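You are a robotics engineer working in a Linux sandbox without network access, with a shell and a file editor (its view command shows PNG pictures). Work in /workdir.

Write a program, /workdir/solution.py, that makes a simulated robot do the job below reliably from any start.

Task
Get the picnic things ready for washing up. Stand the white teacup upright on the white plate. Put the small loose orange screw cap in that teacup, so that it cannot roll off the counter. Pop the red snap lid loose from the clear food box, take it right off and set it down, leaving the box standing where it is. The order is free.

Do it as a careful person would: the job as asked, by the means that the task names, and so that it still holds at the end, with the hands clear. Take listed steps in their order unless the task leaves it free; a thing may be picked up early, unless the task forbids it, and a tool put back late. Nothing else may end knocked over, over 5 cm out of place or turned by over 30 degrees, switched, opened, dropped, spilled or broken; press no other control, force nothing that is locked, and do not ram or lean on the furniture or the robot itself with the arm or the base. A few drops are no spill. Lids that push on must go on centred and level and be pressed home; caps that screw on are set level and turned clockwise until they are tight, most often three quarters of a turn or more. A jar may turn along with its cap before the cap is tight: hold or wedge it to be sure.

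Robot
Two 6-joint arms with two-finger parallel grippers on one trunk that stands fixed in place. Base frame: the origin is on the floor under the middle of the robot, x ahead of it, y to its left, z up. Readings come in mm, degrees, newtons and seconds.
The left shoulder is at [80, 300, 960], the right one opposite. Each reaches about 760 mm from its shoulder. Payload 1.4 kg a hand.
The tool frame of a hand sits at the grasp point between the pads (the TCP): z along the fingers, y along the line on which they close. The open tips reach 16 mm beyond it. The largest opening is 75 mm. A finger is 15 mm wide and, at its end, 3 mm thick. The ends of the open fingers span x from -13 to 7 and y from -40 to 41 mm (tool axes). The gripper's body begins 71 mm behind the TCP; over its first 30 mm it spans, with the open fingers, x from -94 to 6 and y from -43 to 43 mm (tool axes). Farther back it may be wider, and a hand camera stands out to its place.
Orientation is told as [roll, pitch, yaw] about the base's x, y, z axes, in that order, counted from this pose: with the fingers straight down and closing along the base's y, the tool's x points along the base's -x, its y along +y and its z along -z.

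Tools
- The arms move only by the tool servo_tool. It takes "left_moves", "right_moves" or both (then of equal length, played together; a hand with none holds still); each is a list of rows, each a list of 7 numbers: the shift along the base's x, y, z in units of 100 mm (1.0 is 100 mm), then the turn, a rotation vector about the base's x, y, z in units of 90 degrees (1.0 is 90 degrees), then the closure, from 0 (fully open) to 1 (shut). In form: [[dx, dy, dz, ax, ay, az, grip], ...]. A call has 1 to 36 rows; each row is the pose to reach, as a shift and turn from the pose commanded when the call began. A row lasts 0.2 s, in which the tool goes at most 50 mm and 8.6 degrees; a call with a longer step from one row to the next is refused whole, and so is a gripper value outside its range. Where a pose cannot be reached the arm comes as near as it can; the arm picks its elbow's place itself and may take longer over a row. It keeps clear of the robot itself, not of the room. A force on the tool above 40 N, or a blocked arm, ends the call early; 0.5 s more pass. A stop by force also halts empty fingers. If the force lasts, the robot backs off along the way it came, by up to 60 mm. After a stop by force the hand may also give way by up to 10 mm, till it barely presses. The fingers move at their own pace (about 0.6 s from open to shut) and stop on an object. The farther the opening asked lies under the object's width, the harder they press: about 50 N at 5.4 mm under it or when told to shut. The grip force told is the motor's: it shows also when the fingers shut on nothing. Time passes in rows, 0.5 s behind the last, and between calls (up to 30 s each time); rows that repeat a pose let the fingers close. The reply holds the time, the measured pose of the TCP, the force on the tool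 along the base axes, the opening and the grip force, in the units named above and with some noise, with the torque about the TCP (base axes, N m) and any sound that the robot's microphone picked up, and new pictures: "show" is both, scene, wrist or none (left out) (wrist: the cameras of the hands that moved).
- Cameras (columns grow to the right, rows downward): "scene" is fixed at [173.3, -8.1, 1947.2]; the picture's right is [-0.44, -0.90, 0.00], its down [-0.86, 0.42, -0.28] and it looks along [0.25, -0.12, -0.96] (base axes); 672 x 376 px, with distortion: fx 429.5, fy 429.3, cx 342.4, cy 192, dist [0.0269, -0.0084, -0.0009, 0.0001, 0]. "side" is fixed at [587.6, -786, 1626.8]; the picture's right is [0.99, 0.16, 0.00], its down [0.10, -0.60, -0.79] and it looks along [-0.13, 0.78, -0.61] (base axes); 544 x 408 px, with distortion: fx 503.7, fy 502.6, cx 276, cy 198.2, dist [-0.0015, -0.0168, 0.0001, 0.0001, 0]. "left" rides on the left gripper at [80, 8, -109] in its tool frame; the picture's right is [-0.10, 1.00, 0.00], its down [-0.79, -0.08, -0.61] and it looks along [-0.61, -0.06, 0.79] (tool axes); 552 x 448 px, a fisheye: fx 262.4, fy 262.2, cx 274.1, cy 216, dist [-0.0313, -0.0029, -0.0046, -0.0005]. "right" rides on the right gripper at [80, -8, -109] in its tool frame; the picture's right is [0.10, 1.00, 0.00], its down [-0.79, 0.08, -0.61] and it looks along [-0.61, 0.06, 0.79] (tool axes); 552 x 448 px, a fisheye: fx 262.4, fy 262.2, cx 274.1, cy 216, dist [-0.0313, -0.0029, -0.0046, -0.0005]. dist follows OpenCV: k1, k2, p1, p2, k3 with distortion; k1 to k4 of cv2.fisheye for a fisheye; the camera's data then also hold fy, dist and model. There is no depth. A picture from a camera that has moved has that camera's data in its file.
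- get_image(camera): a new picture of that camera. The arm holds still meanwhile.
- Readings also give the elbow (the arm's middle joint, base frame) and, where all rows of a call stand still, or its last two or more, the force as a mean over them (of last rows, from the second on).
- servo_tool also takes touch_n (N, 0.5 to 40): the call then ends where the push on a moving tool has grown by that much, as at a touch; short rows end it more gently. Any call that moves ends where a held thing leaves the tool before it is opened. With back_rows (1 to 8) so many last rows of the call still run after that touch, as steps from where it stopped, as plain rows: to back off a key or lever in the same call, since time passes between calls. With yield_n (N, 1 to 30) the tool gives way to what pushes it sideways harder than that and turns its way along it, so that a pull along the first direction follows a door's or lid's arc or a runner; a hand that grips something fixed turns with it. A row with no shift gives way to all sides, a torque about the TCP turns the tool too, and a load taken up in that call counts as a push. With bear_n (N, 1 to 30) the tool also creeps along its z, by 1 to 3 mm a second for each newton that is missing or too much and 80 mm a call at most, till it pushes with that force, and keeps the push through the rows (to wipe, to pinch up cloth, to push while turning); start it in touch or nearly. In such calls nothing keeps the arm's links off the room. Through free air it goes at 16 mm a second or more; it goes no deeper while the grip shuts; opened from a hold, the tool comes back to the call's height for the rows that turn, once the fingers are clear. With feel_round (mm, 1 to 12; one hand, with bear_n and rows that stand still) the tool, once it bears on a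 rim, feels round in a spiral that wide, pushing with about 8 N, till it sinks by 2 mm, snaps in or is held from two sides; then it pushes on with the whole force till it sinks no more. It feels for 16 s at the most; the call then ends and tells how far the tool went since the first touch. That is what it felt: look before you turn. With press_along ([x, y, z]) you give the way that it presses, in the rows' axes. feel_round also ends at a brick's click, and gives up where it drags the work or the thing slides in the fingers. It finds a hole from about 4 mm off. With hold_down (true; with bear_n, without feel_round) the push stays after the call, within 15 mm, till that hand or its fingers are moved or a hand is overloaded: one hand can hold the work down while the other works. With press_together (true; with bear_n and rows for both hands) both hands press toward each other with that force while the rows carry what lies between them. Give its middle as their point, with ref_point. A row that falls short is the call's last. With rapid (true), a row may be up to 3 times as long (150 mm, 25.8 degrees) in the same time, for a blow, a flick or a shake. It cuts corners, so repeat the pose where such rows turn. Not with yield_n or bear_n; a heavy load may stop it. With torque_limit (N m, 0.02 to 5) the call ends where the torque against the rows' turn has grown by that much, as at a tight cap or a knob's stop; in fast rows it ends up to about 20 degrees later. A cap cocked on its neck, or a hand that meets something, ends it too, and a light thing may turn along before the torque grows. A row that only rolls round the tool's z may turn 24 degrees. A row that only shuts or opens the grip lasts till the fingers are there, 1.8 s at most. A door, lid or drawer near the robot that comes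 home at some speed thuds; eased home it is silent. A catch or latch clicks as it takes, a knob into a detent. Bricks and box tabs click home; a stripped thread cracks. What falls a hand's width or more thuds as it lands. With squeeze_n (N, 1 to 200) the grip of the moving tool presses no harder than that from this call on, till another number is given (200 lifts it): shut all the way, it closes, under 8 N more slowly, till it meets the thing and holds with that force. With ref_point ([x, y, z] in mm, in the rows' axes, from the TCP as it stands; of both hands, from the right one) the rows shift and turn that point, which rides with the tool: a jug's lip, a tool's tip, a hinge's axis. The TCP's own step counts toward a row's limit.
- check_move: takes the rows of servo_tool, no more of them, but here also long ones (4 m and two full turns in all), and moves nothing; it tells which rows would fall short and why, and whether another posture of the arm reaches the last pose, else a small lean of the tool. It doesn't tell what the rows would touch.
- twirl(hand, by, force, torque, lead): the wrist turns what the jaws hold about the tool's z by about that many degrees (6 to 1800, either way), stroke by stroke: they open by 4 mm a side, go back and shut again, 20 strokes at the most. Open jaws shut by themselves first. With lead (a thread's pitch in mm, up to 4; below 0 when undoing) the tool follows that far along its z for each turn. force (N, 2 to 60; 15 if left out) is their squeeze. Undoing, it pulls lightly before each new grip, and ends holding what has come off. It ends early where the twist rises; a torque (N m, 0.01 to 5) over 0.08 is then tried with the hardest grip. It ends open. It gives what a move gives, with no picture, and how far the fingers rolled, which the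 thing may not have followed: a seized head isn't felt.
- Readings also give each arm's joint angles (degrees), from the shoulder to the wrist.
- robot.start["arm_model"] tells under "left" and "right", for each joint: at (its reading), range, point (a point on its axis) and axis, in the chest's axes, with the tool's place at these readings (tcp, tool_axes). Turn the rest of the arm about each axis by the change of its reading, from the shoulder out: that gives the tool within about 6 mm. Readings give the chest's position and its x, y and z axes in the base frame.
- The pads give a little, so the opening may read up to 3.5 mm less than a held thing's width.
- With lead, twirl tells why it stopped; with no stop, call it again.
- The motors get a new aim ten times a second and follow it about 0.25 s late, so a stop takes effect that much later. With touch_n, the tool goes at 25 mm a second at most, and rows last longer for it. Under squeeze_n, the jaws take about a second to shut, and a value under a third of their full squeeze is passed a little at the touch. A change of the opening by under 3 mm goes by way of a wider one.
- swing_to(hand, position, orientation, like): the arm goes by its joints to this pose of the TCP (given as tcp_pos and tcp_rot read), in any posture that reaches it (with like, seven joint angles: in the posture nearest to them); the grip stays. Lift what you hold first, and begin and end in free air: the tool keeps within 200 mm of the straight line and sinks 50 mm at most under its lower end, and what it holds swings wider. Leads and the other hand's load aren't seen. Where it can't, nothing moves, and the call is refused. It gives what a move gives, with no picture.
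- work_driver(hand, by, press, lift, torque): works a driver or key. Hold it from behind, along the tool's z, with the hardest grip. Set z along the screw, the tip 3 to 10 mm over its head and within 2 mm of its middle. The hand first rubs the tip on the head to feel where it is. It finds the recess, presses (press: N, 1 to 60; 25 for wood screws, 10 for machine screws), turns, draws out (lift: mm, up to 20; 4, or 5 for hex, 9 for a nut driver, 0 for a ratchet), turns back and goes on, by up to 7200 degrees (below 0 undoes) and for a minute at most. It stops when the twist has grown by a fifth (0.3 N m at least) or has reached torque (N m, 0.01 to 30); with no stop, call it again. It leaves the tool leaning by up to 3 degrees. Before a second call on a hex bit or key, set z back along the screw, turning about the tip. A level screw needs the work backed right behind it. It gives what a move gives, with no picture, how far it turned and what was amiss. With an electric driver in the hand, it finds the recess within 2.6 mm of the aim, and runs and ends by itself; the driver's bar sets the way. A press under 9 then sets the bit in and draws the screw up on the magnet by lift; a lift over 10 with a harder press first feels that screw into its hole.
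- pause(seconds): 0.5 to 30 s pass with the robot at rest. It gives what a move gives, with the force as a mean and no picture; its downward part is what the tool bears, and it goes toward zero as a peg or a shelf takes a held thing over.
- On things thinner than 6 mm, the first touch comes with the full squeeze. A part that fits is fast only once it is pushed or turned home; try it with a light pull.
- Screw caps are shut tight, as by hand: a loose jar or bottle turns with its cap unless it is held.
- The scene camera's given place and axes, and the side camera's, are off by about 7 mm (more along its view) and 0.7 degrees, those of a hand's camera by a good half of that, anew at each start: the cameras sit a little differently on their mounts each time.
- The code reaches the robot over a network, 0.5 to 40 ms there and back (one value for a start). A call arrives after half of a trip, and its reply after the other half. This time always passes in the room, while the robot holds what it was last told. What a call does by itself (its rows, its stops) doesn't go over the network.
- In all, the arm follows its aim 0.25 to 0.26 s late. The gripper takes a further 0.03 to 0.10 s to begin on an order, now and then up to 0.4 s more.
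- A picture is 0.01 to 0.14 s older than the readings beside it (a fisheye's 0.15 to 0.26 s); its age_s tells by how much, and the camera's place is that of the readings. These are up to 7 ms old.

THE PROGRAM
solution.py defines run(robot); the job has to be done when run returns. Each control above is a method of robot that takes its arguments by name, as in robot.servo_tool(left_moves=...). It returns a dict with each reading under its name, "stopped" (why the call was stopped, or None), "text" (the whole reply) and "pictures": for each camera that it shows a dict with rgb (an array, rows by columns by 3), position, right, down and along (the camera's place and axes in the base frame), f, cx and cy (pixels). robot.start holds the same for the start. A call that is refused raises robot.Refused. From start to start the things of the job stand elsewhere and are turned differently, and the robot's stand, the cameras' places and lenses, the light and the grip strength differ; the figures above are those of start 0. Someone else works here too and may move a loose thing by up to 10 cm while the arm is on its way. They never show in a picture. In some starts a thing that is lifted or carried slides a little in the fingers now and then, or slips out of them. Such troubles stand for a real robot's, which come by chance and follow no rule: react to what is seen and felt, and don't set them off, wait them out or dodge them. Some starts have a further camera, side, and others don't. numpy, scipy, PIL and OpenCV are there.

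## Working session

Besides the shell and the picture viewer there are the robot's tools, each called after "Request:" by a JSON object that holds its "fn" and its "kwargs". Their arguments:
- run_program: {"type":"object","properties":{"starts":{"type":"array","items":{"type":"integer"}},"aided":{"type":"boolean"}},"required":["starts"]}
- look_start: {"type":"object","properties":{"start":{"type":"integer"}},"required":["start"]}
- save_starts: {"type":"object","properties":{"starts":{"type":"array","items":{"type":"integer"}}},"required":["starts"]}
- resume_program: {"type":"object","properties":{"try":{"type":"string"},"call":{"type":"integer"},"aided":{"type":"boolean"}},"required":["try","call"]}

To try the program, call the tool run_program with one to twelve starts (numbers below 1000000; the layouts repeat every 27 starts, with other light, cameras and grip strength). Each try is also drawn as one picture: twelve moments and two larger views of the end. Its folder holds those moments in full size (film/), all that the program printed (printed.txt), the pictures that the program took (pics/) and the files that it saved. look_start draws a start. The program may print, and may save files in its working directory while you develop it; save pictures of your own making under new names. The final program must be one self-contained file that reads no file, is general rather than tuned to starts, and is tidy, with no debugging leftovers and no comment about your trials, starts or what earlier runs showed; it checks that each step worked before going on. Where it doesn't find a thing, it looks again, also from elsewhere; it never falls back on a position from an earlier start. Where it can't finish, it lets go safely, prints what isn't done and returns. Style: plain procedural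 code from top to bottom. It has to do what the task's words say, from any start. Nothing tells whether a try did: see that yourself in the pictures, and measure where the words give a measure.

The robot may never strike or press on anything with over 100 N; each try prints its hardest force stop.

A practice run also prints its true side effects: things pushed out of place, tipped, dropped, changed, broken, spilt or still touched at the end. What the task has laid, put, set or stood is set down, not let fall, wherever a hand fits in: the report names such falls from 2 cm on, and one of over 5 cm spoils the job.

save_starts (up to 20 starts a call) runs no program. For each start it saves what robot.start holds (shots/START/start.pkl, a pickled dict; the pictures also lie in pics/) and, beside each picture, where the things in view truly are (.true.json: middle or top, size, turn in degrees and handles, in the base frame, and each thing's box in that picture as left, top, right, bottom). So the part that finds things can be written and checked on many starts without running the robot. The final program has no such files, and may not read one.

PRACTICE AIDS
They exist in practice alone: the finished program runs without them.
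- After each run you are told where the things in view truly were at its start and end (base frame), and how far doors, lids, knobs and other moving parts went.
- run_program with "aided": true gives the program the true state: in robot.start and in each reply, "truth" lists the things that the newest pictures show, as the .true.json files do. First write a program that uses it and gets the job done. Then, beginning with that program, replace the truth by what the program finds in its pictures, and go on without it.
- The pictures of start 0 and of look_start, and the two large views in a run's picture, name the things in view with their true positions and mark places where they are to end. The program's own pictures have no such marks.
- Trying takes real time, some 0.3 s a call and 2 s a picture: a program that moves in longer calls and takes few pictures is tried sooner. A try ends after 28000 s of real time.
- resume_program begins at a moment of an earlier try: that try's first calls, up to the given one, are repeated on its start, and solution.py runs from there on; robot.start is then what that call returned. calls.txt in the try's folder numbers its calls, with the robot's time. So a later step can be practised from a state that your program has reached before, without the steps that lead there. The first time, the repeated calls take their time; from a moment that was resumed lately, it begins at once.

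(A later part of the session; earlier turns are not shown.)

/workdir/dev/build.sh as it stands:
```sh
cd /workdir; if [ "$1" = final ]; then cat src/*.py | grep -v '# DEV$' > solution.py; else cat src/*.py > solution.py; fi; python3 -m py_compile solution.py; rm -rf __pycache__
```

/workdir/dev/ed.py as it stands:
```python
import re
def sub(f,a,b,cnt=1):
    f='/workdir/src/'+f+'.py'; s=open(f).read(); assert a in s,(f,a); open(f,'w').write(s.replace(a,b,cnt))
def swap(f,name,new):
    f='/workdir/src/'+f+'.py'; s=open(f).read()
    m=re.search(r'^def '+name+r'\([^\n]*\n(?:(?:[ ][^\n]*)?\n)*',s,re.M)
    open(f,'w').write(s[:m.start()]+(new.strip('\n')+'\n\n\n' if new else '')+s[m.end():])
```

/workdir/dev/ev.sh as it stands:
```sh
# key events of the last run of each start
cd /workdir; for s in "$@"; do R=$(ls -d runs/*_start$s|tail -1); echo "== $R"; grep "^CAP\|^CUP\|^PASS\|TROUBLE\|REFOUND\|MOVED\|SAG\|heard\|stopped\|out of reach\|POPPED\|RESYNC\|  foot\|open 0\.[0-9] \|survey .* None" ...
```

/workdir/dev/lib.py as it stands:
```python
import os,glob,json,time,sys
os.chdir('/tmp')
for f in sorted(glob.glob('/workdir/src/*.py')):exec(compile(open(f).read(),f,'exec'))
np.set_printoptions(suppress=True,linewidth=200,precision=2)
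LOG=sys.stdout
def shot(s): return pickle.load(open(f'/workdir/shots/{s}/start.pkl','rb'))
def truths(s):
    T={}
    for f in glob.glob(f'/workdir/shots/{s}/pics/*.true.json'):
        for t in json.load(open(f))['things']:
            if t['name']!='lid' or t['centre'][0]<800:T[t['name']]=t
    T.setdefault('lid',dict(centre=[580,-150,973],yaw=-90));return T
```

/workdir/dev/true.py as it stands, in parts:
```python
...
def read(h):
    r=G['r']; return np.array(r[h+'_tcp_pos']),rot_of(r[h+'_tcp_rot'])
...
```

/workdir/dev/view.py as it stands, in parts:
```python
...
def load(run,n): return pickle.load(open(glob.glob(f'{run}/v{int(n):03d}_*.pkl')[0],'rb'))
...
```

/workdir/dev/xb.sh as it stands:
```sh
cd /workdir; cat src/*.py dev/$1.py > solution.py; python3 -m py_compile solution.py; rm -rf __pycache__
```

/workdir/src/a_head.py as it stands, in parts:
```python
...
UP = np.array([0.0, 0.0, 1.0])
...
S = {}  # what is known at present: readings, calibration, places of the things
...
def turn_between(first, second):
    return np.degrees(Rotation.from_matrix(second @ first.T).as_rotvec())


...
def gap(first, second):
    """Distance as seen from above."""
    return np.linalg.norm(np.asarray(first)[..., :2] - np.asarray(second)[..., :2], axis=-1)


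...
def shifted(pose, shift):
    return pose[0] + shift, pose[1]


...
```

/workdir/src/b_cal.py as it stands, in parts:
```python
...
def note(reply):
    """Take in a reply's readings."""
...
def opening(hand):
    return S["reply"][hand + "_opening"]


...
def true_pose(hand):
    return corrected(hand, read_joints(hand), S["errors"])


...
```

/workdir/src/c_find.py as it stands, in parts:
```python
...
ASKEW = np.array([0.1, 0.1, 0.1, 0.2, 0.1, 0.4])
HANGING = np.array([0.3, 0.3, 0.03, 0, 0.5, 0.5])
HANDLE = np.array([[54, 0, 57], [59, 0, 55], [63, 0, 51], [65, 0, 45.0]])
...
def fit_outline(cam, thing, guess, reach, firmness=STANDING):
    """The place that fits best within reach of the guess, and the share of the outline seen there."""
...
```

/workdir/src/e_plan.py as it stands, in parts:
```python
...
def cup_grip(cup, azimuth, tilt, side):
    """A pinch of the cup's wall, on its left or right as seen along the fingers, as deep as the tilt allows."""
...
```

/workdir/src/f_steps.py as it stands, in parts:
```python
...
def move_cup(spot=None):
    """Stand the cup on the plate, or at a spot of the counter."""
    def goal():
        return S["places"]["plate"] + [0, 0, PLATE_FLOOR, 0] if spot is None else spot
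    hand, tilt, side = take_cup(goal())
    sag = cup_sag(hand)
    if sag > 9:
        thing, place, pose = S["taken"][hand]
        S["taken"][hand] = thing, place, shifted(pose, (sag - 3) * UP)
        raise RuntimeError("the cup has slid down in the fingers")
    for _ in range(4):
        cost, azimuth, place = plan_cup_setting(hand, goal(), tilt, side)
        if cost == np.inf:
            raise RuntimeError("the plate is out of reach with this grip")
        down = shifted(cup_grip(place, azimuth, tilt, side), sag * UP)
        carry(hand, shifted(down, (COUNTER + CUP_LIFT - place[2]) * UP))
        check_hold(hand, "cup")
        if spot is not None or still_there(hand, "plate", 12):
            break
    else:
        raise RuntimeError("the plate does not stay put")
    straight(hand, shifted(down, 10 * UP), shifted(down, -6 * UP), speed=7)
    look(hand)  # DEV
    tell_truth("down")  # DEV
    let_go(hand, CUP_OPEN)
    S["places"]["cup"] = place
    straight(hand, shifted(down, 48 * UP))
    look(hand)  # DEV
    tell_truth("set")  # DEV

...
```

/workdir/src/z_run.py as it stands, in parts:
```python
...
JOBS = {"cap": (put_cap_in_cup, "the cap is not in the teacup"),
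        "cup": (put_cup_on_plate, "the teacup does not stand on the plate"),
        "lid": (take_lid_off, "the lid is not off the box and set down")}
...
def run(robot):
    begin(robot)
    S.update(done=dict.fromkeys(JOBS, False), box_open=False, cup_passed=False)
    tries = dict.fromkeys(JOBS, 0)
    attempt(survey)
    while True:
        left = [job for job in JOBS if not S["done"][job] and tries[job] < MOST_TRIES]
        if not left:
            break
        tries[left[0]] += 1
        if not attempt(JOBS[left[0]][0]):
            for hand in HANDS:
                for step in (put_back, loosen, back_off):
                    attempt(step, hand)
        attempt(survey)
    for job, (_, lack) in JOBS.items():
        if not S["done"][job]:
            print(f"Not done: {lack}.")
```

View /workdir/dev/a.png

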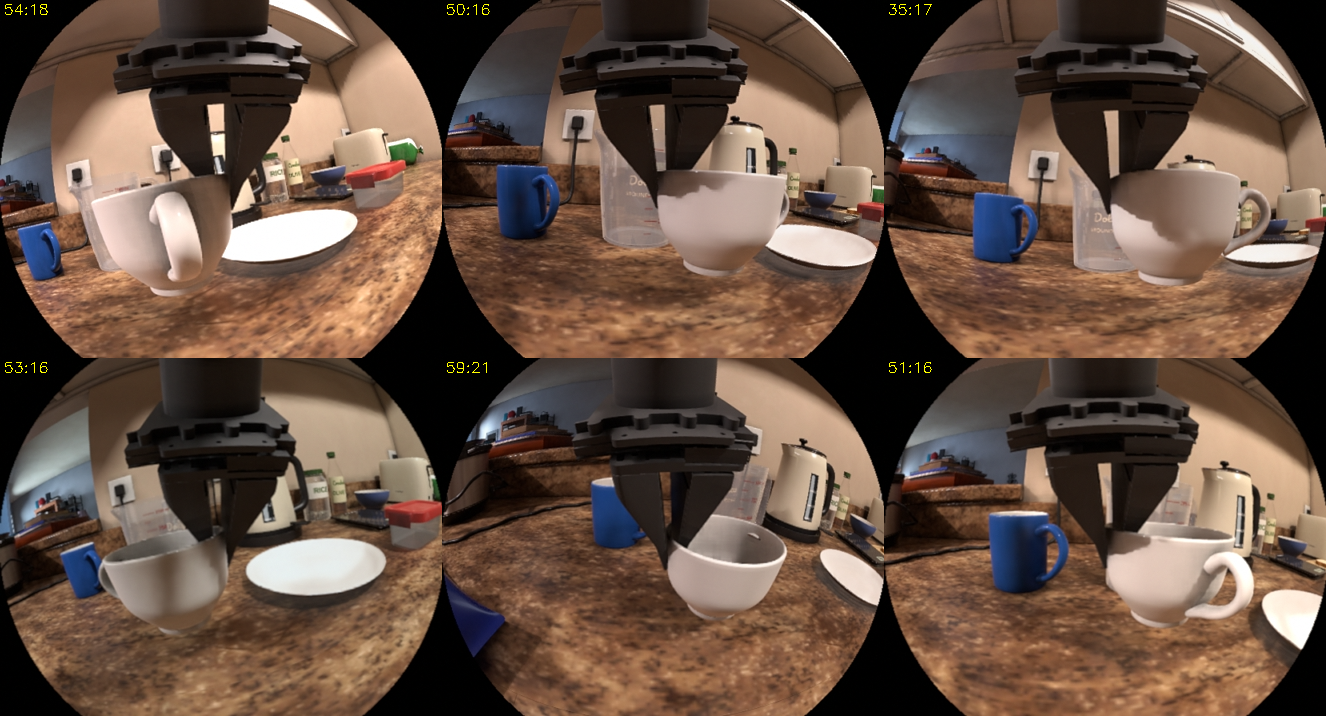

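```bash
cd /workdir; cat > /tmp/t3.py <<'EOF'
exec(open('/workdir/dev/view.py').read().split("if __name__")[0])
log=lambda *a:None
for run in sorted(glob.glob('/workdir/runs/04[69]*')+glob.glob('/workdir/runs/050*')):
    for f in sorted(glob.glob(run+'/v*.pkl')):
        d=pickle.load(open(f,'rb'))
        if not d['load'] or 'fingers' not in d['cam']: continue
        (h,L),=d['load'].items()
        P,R=d['pose'][h]; W=L@R.T+P
        if not(len(L)in(48,72) and np.ptp(W[:,:2],axis=0).max()<120): continue
        t=[t for t in d['truth'] if t['name']=='teacup'][0]
        foot=W[:len(L)//6].mean(0); g=np.r_[foot,0,0,0]
        out=[]
        for F in ([1,1,.03,0,1,1],[3,3,.03,0,3,3]):
          for fake in (0,12):
            gg=g+[0,0,fake,0,0,0]
            p,sh=max((fit_outline(d['cam'],'cup',gg-[0,0,dz,0,0,0],8,np.array(F)) for dz in (0,9,18)),key=lambda r:r[1])
            out.append(f"{(p-g)[2]:+.0f}/{sh*100:.0f}")
        print(run[-11:],round(t['centre'][2]-31-foot[2]),*out,end='; ')
        break
EOF
python3 /tmp/t3.py
```

```text
046_start13 1 +1/37 +1/37 -6/31 +4/29; 046_start16 2 +2/42 +2/42 +2/42 +2/42; 046_start22 1 +2/45 +2/45 +2/45 +2/45; 046_start25 -10 -8/53 -8/55 -6/54 -6/54; /046_start6 0 +1/44 +1/44 +1/44 +1/44; /046_start9 0 +1/28 +1/28 +1/30 +1/30; 049_start35 -23 -20/63 -9/31 -20/63 -20/63; 049_start37 0 +0/29 +9/33 +0/28 +0/29; 049_start38 -1 +0/40 +0/40 +1/41 +1/42; 049_start41 0 +1/46 +1/46 +1/48 +1/48; 049_start42 0 -3/50 -3/50 -5/46 +1/50; 049_start44 0 +6/47 +7/38 -1/33 -1/33; 049_start45 0 +3/55 +3/55 +2/55 +2/55; 049_start46 0 +0/46 -1/46 -1/46 -1/46; 050_start35 -1 +0/44 +0/44 +0/44 +0/44; 050_start47 1 +1/63 +1/63 +1/61 +1/61; 050_start48 1 +1/84 +4/80 +1/80 +1/80; 050_start50 0 +4/38 +0/47 +1/45 +1/50; 050_start51 0 +1/52 +1/55 +1/52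 +1/52; 050_start53 0 +1/47 +1/47 +0/45 +0/45; 050_start54 0 -4/37 +9/31 -10/29 +1/30; 050_start59 0 +2/88 +2/88 +2/88 +1/88; 
```

```bash
cd /workdir; cat > /tmp/e.py <<'EOF'
exec(open('dev/ed.py').read())
sub('c_find','HANGING = np.array([0.3, 0.3, 0.03, 0, 0.5, 0.5])','HANGING = np.array([3, 3, 0.03, 0, 3, 3])')
sub('f_steps','if sag > 9:','if sag > 9 and S["tries"]["cup"] < 3:')
sub('f_steps','''        down = shifted(cup_grip(place, azimuth, tilt, side), sag * UP)
''','''        down = shifted(cup_grip(place, azimuth, tilt, side), sag * UP)
''')
sub('f_steps','shifted(down, 10 * UP), shifted(down, -6 * UP), speed=7','shifted(down, 10 * UP), shifted(down, -(6 + sag / 3) * UP), speed=7')
sub('z_run','''    S.update(done=dict.fromkeys(JOBS, False), box_open=False, cup_passed=False)
    tries = dict.fromkeys(JOBS, 0)
''','''    tries = dict.fromkeys(JOBS, 0)
    S.update(tries=tries, done=dict.fromkeys(JOBS, False), box_open=False, cup_passed=False)
''')
EOF
python3 /tmp/e.py; cat > dev/x6.py <<'EOF'
_send = send
DROPS = {"cap": 2, "cup": 1, "lid": 1}
def send(hand, aims, **options):
    rng = S.setdefault("rng", np.random.default_rng(int(abs(S["scene"]["position"][0]) * 10)))
    if hand in S["load"] and opening(hand) > 1.2 and len(aims) > 5 and gap(aims[0][0], aims[-1][0]) > 90 and DROPS[S["taken"][hand][0]]:
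        DROPS[S["taken"][hand][0]] -= 1
        aims = aims[:20]
        k = int(len(aims) * rng.uniform(0.2, 0.55))
        place, rot = S["aim"][hand]
        wide = 1 - (opening(hand) + 10) / 75
        rows = [[*((p - place) / 100), *(turn_between(rot, r) / 90), wide if i >= k else 1] for i, (p, r) in enumerate(aims[:k + 2])]
        note(S["robot"].servo_tool(**{hand + "_moves": np.array(rows).tolist()}))
        S["aim"][hand] = aims[k + 1]
        _send(hand, [aims[k + 1]] * 5)
        log("DROPPED", S["taken"][hand][0], true_pose(hand)[0], S["reply"].get("heard"))
        S["aim"][hand] = S["read"][hand]
        return False
    return _send(hand, aims, **options)
EOF
sh dev/xb.sh x6; sed -i 's/\\|MOVED/\\|MOVED\\|DROPPED/' dev/ev.sh
```

```text
(no output)
```

Request:
{"fn": "run_program", "kwargs": {"starts": [55,56,57,58,61], "aided": true}}

```text
start 55: the program ran to its end; ended at 269 s after 153 calls; force stops 0; side effects: stock teacup tipped; picture: runs/051_start55/film.png
truly, at the start (base frame, mm): teacup middle [494.0, 277.0, 945.0], turned 148.0 degrees; side plate middle [620.0, -10.0, 924.0], turned -90.0 degrees; orange bottle cap middle [471.0, -185.0, 922.0], turned 104.0 degrees; food box middle [580.0, -250.0, 944.0], turned -90.0 degrees; blue snack bag middle [482.0, 606.0, 940.0], turned 166.0 degrees; lid middle [580.0, -250.0, 973.0], turned -90.0 degrees; towel drawer middle [629.0, 399.0, 783.0], slid to -0.0 (shut 0.0, open 450.0)
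truly, at the end (base frame, mm): teacup middle [506.0, 210.0, 943.0], turned 114.0 degrees; side plate middle [620.0, -10.0, 924.0], turned -90.0 degrees; orange bottle cap middle [391.0, -20.0, 927.0], turned 128.0 degrees; food box middle [584.0, -249.0, 944.0], turned -86.0 degrees; blue snack bag middle [482.0, 606.0, 940.0], turned 166.0 degrees; lid middle [449.0, -236.0, 922.0], turned -96.0 degrees
truly, parts that move: towel drawer slides from 0 (shut) to 450 (open) mm: -0 at the start, -0 to -0 on the way, -0 at the end; kettle switch turns from 0 (shut) to 14 (open) degrees: 0 at the start, 0 to 0 on the way, 0 at the end; kettle lid turns from 0 (shut) to 82 (open) degrees: -0 at the start, -0 to -0 on the way, -0 at the end; kitchen scale tare button slides from 0 (shut) to 2 (open) mm: -0 at the start, -0 to -0 on the way, -0 at the end; toaster browning dial turns from 0 (shut) to 250 (open) degrees: 100 at the start, 100 to 100 on the way, 100 at the end; toaster cancel button slides from 0 (shut) to 2 (open) mm: -0 at the start, -0 to -0 on the way, -0 at the end
Trouble: the left arm was stopped: out of reach.
Trouble: no room to grip the cap.
Trouble: the cap does not stay put.
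Trouble: no room to grip the cap.
Trouble: no room to grip the cap.
Trouble: the left arm was stopped: out of reach.
Trouble: the cup is no longer where it was.
Trouble: the cup is no longer where it was.
Trouble: the cup is no longer where it was.
Trouble: the cup is no longer where it was.
Trouble: the right arm was stopped: out of reach.
Not done: the cap is not in the teacup.
Not done: the teacup does not stand on the plate.

start 56: the program ran to its end; ended at 271 s after 170 calls; force stops 0; side effects: none; picture: runs/051_start56/film.png
truly, at the start (base frame, mm): teacup middle [500.0, 328.0, 945.0], turned 72.0 degrees; side plate middle [620.0, 90.0, 924.0], turned -90.0 degrees; orange bottle cap middle [479.0, -137.0, 922.0], turned 24.0 degrees; food box middle [580.0, -150.0, 944.0], turned -90.0 degrees; blue snack bag middle [482.0, 706.0, 940.0], turned 166.0 degrees
truly, at the end (base frame, mm): teacup middle [627.0, 95.0, 951.0], turned 24.0 degrees; side plate middle [620.0, 90.0, 924.0], turned -90.0 degrees; orange bottle cap middle [611.0, 91.0, 935.0], turned 121.0 degrees; food box middle [583.0, -143.0, 944.0], turned -93.0 degrees; blue snack bag middle [482.0, 706.0, 940.0], turned 166.0 degrees; lid middle [453.0, -141.0, 927.0], turned -93.0 degrees
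truly, parts that move: kettle switch turns from 0 (shut) to 14 (open) degrees: 0 at the start, 0 to 0 on the way, 0 at the end; kettle lid turns from 0 (shut) to 82 (open) degrees: -0 at the start, -0 to -0 on the way, -0 at the end; kitchen scale tare button slides from 0 (shut) to 2 (open) mm: -0 at the start, -0 to -0 on the way, -0 at the end; towel drawer slides from 0 (shut) to 450 (open) mm: -0 at the start, -0 to -0 on the way, -0 at the end; toaster browning dial turns from 0 (shut) to 250 (open) degrees: 100 at the start, 100 to 100 on the way, 100 at the end; toaster cancel button slides from 0 (shut) to 2 (open) mm: -0 at the start, -0 to -0 on the way, -0 at the end
Trouble: the left arm was stopped: out of reach.
Trouble: the left arm was stopped: out of reach.
Trouble: the left arm was stopped: out of reach.
Trouble: the right arm was stopped: out of reach.

start 57: the program ran to its end; ended at 306 s after 184 calls; force stops 0; side effects: stock teacup tipped; picture: runs/051_start57/film.png
truly, at the start (base frame, mm): teacup middle [607.0, 277.0, 945.0], turned 9.0 degrees; side plate middle [540.0, 109.0, 924.0], turned 91.0 degrees; orange bottle cap middle [496.0, -64.0, 922.0], turned -62.0 degrees; food box middle [580.0, -200.0, 944.0], turned -90.0 degrees; blue snack bag middle [482.0, 656.0, 940.0], turned 166.0 degrees; towel drawer middle [629.0, 449.0, 783.0], slid to -0.0 (shut 0.0, open 450.0); lid middle [580.0, -200.0, 973.0], turned -90.0 degrees
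truly, at the end (base frame, mm): teacup middle [550.0, 150.0, 949.0], turned -145.0 degrees; side plate middle [540.0, 109.0, 924.0], turned 91.0 degrees; orange bottle cap middle [547.0, 160.0, 938.0], turned -136.0 degrees; food box middle [582.0, -196.0, 944.0], turned -90.0 degrees; blue snack bag middle [482.0, 656.0, 940.0], turned 166.0 degrees; lid middle [506.0, -201.0, 953.0], turned -87.0 degrees
truly, parts that move: towel drawer slides from 0 (shut) to 450 (open) mm: -0 at the start, -0 to -0 on the way, -0 at the end; kettle switch turns from 0 (shut) to 14 (open) degrees: 0 at the start, 0 to 0 on the way, 0 at the end; kitchen scale tare button slides from 0 (shut) to 2 (open) mm: -0 at the start, -0 to -0 on the way, -0 at the end; kettle lid turns from 0 (shut) to 82 (open) degrees: -0 at the start, -0 to -0 on the way, -0 at the end; toaster browning dial turns from 0 (shut) to 250 (open) degrees: 100 at the start, 100 to 100 on the way, 100 at the end; toaster cancel button slides from 0 (shut) to 2 (open) mm: -0 at the start, -0 to -0 on the way, -0 at the end
Trouble: the left arm was stopped: out of reach.
Trouble: the left arm was stopped: out of reach.
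Trouble: the left arm was stopped: out of reach.
Trouble: the cup was not found.
Trouble: the cup was not found.
Trouble: the cup was not found.
Trouble: the cup was not found.
Trouble: the right arm was stopped: out of reach.
Trouble: the lid lies against the box.
Trouble: the lid lies against the box.
Trouble: the lid lies against the box.
Trouble: the lid lies against the box.
Not done: the teacup does not stand on the plate.
Not done: the lid is not off the box and set down.

start 58: the program ran to its end; ended at 209 s after 135 calls; force stops 0; side effects: none; picture: runs/051_start58/film.png
truly, at the start (base frame, mm): teacup middle [522.0, 211.0, 945.0], turned -142.0 degrees; side plate middle [558.0, 15.0, 924.0], turned -82.0 degrees; orange bottle cap middle [464.0, -189.0, 922.0], turned 20.0 degrees; food box middle [580.0, -250.0, 944.0], turned -90.0 degrees; blue snack bag middle [482.0, 606.0, 940.0], turned 166.0 degrees; lid middle [580.0, -250.0, 973.0], turned -90.0 degrees; towel drawer middle [629.0, 399.0, 783.0], slid to -0.0 (shut 0.0, open 450.0)
truly, at the end (base frame, mm): teacup middle [547.0, 10.0, 951.0], turned -150.0 degrees; side plate middle [558.0, 15.0, 924.0], turned -82.0 degrees; orange bottle cap middle [530.0, 108.0, 942.0], turned 82.0 degrees; food box middle [585.0, -244.0, 944.0], turned -93.0 degrees; blue snack bag middle [482.0, 606.0, 940.0], turned 166.0 degrees; lid middle [503.0, -247.0, 952.0], turned -90.0 degrees
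truly, parts that move: towel drawer slides from 0 (shut) to 450 (open) mm: -0 at the start, -0 to -0 on the way, -0 at the end; kitchen scale tare button slides from 0 (shut) to 2 (open) mm: -0 at the start, -0 to -0 on the way, -0 at the end; kettle switch turns from 0 (shut) to 14 (open) degrees: 0 at the start, 0 to 0 on the way, 0 at the end; kettle lid turns from 0 (shut) to 82 (open) degrees: -0 at the start, -0 to -0 on the way, -0 at the end; toaster browning dial turns from 0 (shut) to 250 (open) degrees: 100 at the start, 100 to 100 on the way, 100 at the end; toaster cancel button slides from 0 (shut) to 2 (open) mm: -0 at the start, -0 to -0 on the way, -0 at the end
Trouble: the left arm was stopped: out of reach.
Trouble: the left arm was stopped: out of reach.
Trouble: the cap or the cup is out of reach.
Trouble: the cap or the cup is out of reach.
Trouble: the cap or the cup is out of reach.
Trouble: the left arm was stopped: out of reach.
Trouble: the right arm was stopped: out of reach.
Trouble: the lid lies against the box.
Trouble: the lid lies against the box.
Trouble: the lid lies against the box.
Trouble: the lid lies against the box.
Not done: the cap is not in the teacup.
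Not done: the lid is not off the box and set down.

start 61: the program ran to its end; ended at 232 s after 151 calls; force stops 0; side effects: none; picture: runs/051_start61/film.png
truly, at the start (base frame, mm): teacup middle [520.0, 261.0, 945.0], turned 80.0 degrees; side plate middle [497.0, 22.0, 924.0], turned 67.0 degrees; orange bottle cap middle [458.0, -195.0, 922.0], turned -107.0 degrees; food box middle [580.0, -250.0, 944.0], turned -90.0 degrees; blue snack bag middle [482.0, 606.0, 940.0], turned 166.0 degrees; lid middle [580.0, -250.0, 973.0], turned -90.0 degrees; towel drawer middle [629.0, 399.0, 783.0], slid to -0.0 (shut 0.0, open 450.0)
truly, at the end (base frame, mm): teacup middle [503.0, 30.0, 951.0], turned 32.0 degrees; side plate middle [497.0, 22.0, 924.0], turned 67.0 degrees; orange bottle cap middle [492.0, 29.0, 935.0], turned -98.0 degrees; food box middle [580.0, -248.0, 944.0], turned -89.0 degrees; blue snack bag middle [482.0, 606.0, 940.0], turned 166.0 degrees; lid middle [560.0, -248.0, 978.0], turned -89.0 degrees
truly, parts that move: towel drawer slides from 0 (shut) to 450 (open) mm: -0 at the start, -0 to -0 on the way, -0 at the end; kettle switch turns from 0 (shut) to 14 (open) degrees: 0 at the start, 0 to 0 on the way, 0 at the end; kettle lid turns from 0 (shut) to 82 (open) degrees: -0 at the start, -0 to -0 on the way, -0 at the end; kitchen scale tare button slides from 0 (shut) to 2 (open) mm: -0 at the start, -0 to -0 on the way, -0 at the end; toaster cancel button slides from 0 (shut) to 2 (open) mm: -0 at the start, -0 to -0 on the way, -0 at the end; toaster browning dial turns from 0 (shut) to 250 (open) degrees: 100 at the start, 100 to 100 on the way, 100 at the end
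Trouble: the left arm was stopped: out of reach.
Trouble: the left arm was stopped: out of reach.
Trouble: the left arm was stopped: out of reach.
Trouble: the right arm was stopped: out of reach.
Trouble: the lid lies against the box.
Trouble: the lid lies against the box.
Trouble: the lid lies against the box.
Trouble: the lid lies against the box.
Not done: the lid is not off the box and set down.
```

```bash
cd /workdir; for s in 55 56 57 58 61; do echo == $s; grep "DROPPED\|TRUE survey\|TROUBLE\|found" runs/051_start$s/log.txt | grep -v "found plate" | sed 's/\.0\([],  ]\)/\1/g; s/plate \[[^]]*\] [-0-9]* [0-9]* //; s/TRUE survey//' | uniq | cut -c1-150 | head -24; done
```

```text
== 55
   cup [504.6, 270.4, 945] 148 0 cap [471, -185, 922] 104 0 box [580, -250, 944] -90 0 lid [580, -250, 973] -90 0
  found cup [508, 273.5, 914, 152]
  found cap [476.8, -184.3, 914, 0]
DROPPED cap [512.3, -105.1, 996.2] None
TROUBLE the left arm was stopped: out of reach
   cup [504.6, 270.4, 945] 148 0 cap [499, -157, 927] 128 90 box [580, -250, 944] -90 0 lid [580, -250, 973] -90 0
  found cup [508.7, 270.7, 914, 148]
  found cap [505.8, -155.4, 914, 0]
TROUBLE no room to grip the cap
   cup [504.6, 270.4, 945] 148 0 cap [499, -157, 927] 128 90 box [580, -250, 944] -90 0 lid [580, -250, 973] -90 0
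  found cup [508.5, 270.9, 914, 148]
  found cap [505.6, -155.4, 914, 0]
TROUBLE the cap does not stay put
   cup [504.6, 270.4, 945] 148 0 cap [499, -157, 927] 128 90 box [580, -250, 944] -90 0 lid [580, -250, 973] -90 0
  found cup [507.7, 271.1, 914, 148]
  found cap [504.8, -155.1, 914, 0]
TROUBLE no room to grip the cap
   cup [504.6, 270.4, 945] 148 0 cap [499, -157, 927] 128 90 box [580, -250, 944] -90 0 lid [580, -250, 973] -90 0
  found cup [507.6, 271.3, 914, 148]
  found cap [504.6, -155, 914, 0]
TROUBLE no room to grip the cap
   cup [504.6, 270.4, 945] 148 0 cap [499, -157, 927] 128 90 box [580, -250, 944] -90 0 lid [580, -250, 973] -90 0
  found cup [507.5, 271.3, 914, 148]
DROPPED cup [573.3, 105.6, 1016.6] None
== 56
   cup [496.1, 316.1, 945] 72 0 cap [479, -137, 922] 24 0 box [580, -150, 944] -90 0
  found cup [495.5, 316.9, 914, 72]
  found cap [479.1, -137.2, 914, 0]
DROPPED cap [526.1, 15.8, 1039.6] None
TROUBLE the left arm was stopped: out of reach
   cup [496.1, 316.1, 945] 72 0 cap [511, -58, 922] 32 0 box [580, -150, 944] -90 0
  found cup [493.5, 317.4, 914, 76]
  found cap [509.8, -57.7, 914, 0]
DROPPED cap [531, 166.9, 1025.4] None
TROUBLE the left arm was stopped: out of reach
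   cup [496.1, 316.1, 945] 72 0 cap [598, 87, 928] 146 180 box [580, -150, 944] -90 0
  found cup [492.3, 317, 914, 76]
  found cap [592.3, 88.1, 923, 0]
   cup [493.8, 315.9, 945] 75 0 cap [488, 316, 929] 173 180 box [580, -150, 944] -90 0
  found cup [487.6, 315.7, 914, 76]
DROPPED cup [565.8, 153.8, 1014.1] None
TROUBLE the left arm was stopped: out of reach
   cup [545.4, 250.4, 945] 58 0 cap [539, 250, 929] 157 180 box [580, -150, 944] -90 0
  found cup [540, 250.6, 914, 60]
   cup [615.6, 89.9, 951] 24 0 cap [611, 91, 935] 121 180 box [580, -150, 944] -90 0
  found box [576.3, -148.8, 914, 90]
DROPPED lid [488.6, -141, 1013.2] None
TROUBLE the right arm was stopped: out of reach
   cup [615.6, 89.9, 951] 24 0 cap [611, 91, 935] 121 180 box [583, -143, 944] -93 0
== 57
   cup [594.7, 275, 945] 9 0 cap [496, -64, 922] -62 0 box [580, -200, 944] -90 0 lid [580, -200, 973] -90 0
  found cup [592.2, 272.6, 914, 8]
  found cap [493.7, -64.3, 914, 0]
DROPPED cap [567.5, 95.8, 1016.9] None
TROUBLE the left arm was stopped: out of reach
   cup [594.7, 275, 945] 9 0 cap [546, 54, 928] -32 0 box [580, -200, 944] -90 0 lid [580, -200, 973] -90 0
  found cup [592.5, 275.4, 914, 8]
  found cap [543.8, 55.9, 923, 0]
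DROPPED cap [571, 155.9, 1019.2] None
TROUBLE the left arm was stopped: out of reach
   cup [594.7, 275, 945] 9 0 cap [564, 111, 928] -14 0 box [580, -200, 944] -90 0 lid [580, -200, 973] -90 0
  found cup [593.5, 276.7, 914, 8]
  found cap [563.1, 112.5, 923, 0]
   cup [594.7, 274.8, 945] 10 0 cap [603, 273, 929] 7 0 box [580, -200, 944] -90 0 lid [580, -200, 973] -90 0
  found cup [594, 278.4, 914, 8]
DROPPED cup [544.4, 119.9, 1007.3] None
TROUBLE the left arm was stopped: out of reach
   cup [560.2, 157.2, 949] -145 58 cap [547, 160, 938] -136 97 box [580, -200, 944] -90 0 lid [580, -200, 973] -90 0
TROUBLE the cup was not found
   cup [560.2, 157.2, 949] -145 58 cap [547, 160, 938] -136 97 box [580, -200, 944] -90 0 lid [580, -200, 973] -90 0
TROUBLE the cup was not found
   cup [560.2, 157.2, 949] -145 58 cap [547, 160, 938] -136 97 box [580, -200, 944] -90 0 lid [580, -200, 973] -90 0
TROUBLE the cup was not found
   cup [560.2, 157.2, 949] -145 58 cap [547, 160, 938] -136 97 box [580, -200, 944] -90 0 lid [580, -200, 973] -90 0
== 58
   cup [531.9, 218.7, 945] -142 0 cap [464, -189, 922] 20 0 box [580, -250, 944] -90 0 lid [580, -250, 973] -90 0
  found cup [531.8, 223.7, 914, -140]
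  found cap [466.5, -185.1, 914, 0]
DROPPED cap [543.3, 68.7, 1025.3] None
TROUBLE the left arm was stopped: out of reach
   cup [531.9, 218.7, 945] -142 0 cap [521, -7, 928] 70 0 box [580, -250, 944] -90 0 lid [580, -250, 973] -90 0
  found cup [530.8, 222.3, 914, -140]
  found cap [521.7, -3.8, 923, 0]
DROPPED cap [525.9, 185.1, 1051.3] None
TROUBLE the left arm was stopped: out of reach
   cup [531.9, 218.7, 945] -142 0 cap [530, 108, 942] 82 0 box [580, -250, 944] -90 0 lid [580, -250, 973] -90 0
  found cup [531.2, 223.1, 914, -140]
  found cap [532, 115.4, 914, 0]
TROUBLE the cap or the cup is out of reach
   cup [531.9, 218.7, 945] -142 0 cap [530, 108, 942] 82 0 box [580, -250, 944] -90 0 lid [580, -250, 973] -90 0
  found cup [531.1, 223, 914, -140]
  found cap [532.2, 115.7, 914, 0]
TROUBLE the cap or the cup is out of reach
   cup [531.9, 218.7, 945] -142 0 cap [530, 108, 942] 82 0 box [580, -250, 944] -90 0 lid [580, -250, 973] -90 0
  found cup [530.9, 223.1, 914, -140]
  found cap [532.3, 115.4, 914, 0]
TROUBLE the cap or the cup is out of reach
   cup [531.9, 218.7, 945] -142 0 cap [530, 108, 942] 82 0 box [580, -250, 944] -90 0 lid [580, -250, 973] -90 0
  found cup [530.9, 222.9, 914, -140]
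== 61
   cup [517.8, 248.7, 945] 80 0 cap [458, -195, 922] -107 0 box [580, -250, 944] -90 0 lid [580, -250, 973] -90 0
  found cup [518.8, 243.7, 914, 80]
  found cap [459.1, -196.8, 914, 0]
DROPPED cap [543, 58.5, 1021.8] None
TROUBLE the left arm was stopped: out of reach
   cup [517.8, 248.7, 945] 80 0 cap [524, -22, 928] -89 0 box [580, -250, 944] -90 0 lid [580, -250, 973] -90 0
  found cup [520.2, 245, 914, 80]
  found cap [525.6, -23.7, 923, 0]
DROPPED cap [540.7, 81.9, 1017.9] None
TROUBLE the left arm was stopped: out of reach
   cup [517.8, 248.7, 945] 80 0 cap [525, -3, 928] -86 0 box [580, -250, 944] -90 0 lid [580, -250, 973] -90 0
  found cup [520, 244.6, 914, 80]
  found cap [527, -5.6, 923, 0]
   cup [517.8, 248.7, 945] 80 0 cap [510, 251, 929] -60 0 box [580, -250, 944] -90 0 lid [580, -250, 973] -90 0
  found cup [520.6, 246.5, 914, 80]
DROPPED cup [496.3, 105.2, 1003.1] None
TROUBLE the left arm was stopped: out of reach
   cup [516.6, 202.7, 945] 79 0 cap [512, 207, 929] -50 0 box [580, -250, 944] -90 0 lid [580, -250, 973] -90 0
  found cup [520.2, 201, 914, 80]
   cup [492.4, 23.4, 951] 32 0 cap [492, 29, 935] -98 0 box [580, -250, 944] -90 0 lid [580, -250, 973] -90 0
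  found box [583.8, -252.4, 914, 89.4]
DROPPED lid [489.7, -254.9, 1017.6] None
TROUBLE the right arm was stopped: out of reach
   cup [492.4, 23.4, 951] 32 0 cap [492, 29, 935] -98 0 box [580, -248, 944] -89 0 lid [560, -248, 978] -89 13
```

```bash
cd /workdir; sh dev/build.sh
```

```text
(no output)
```

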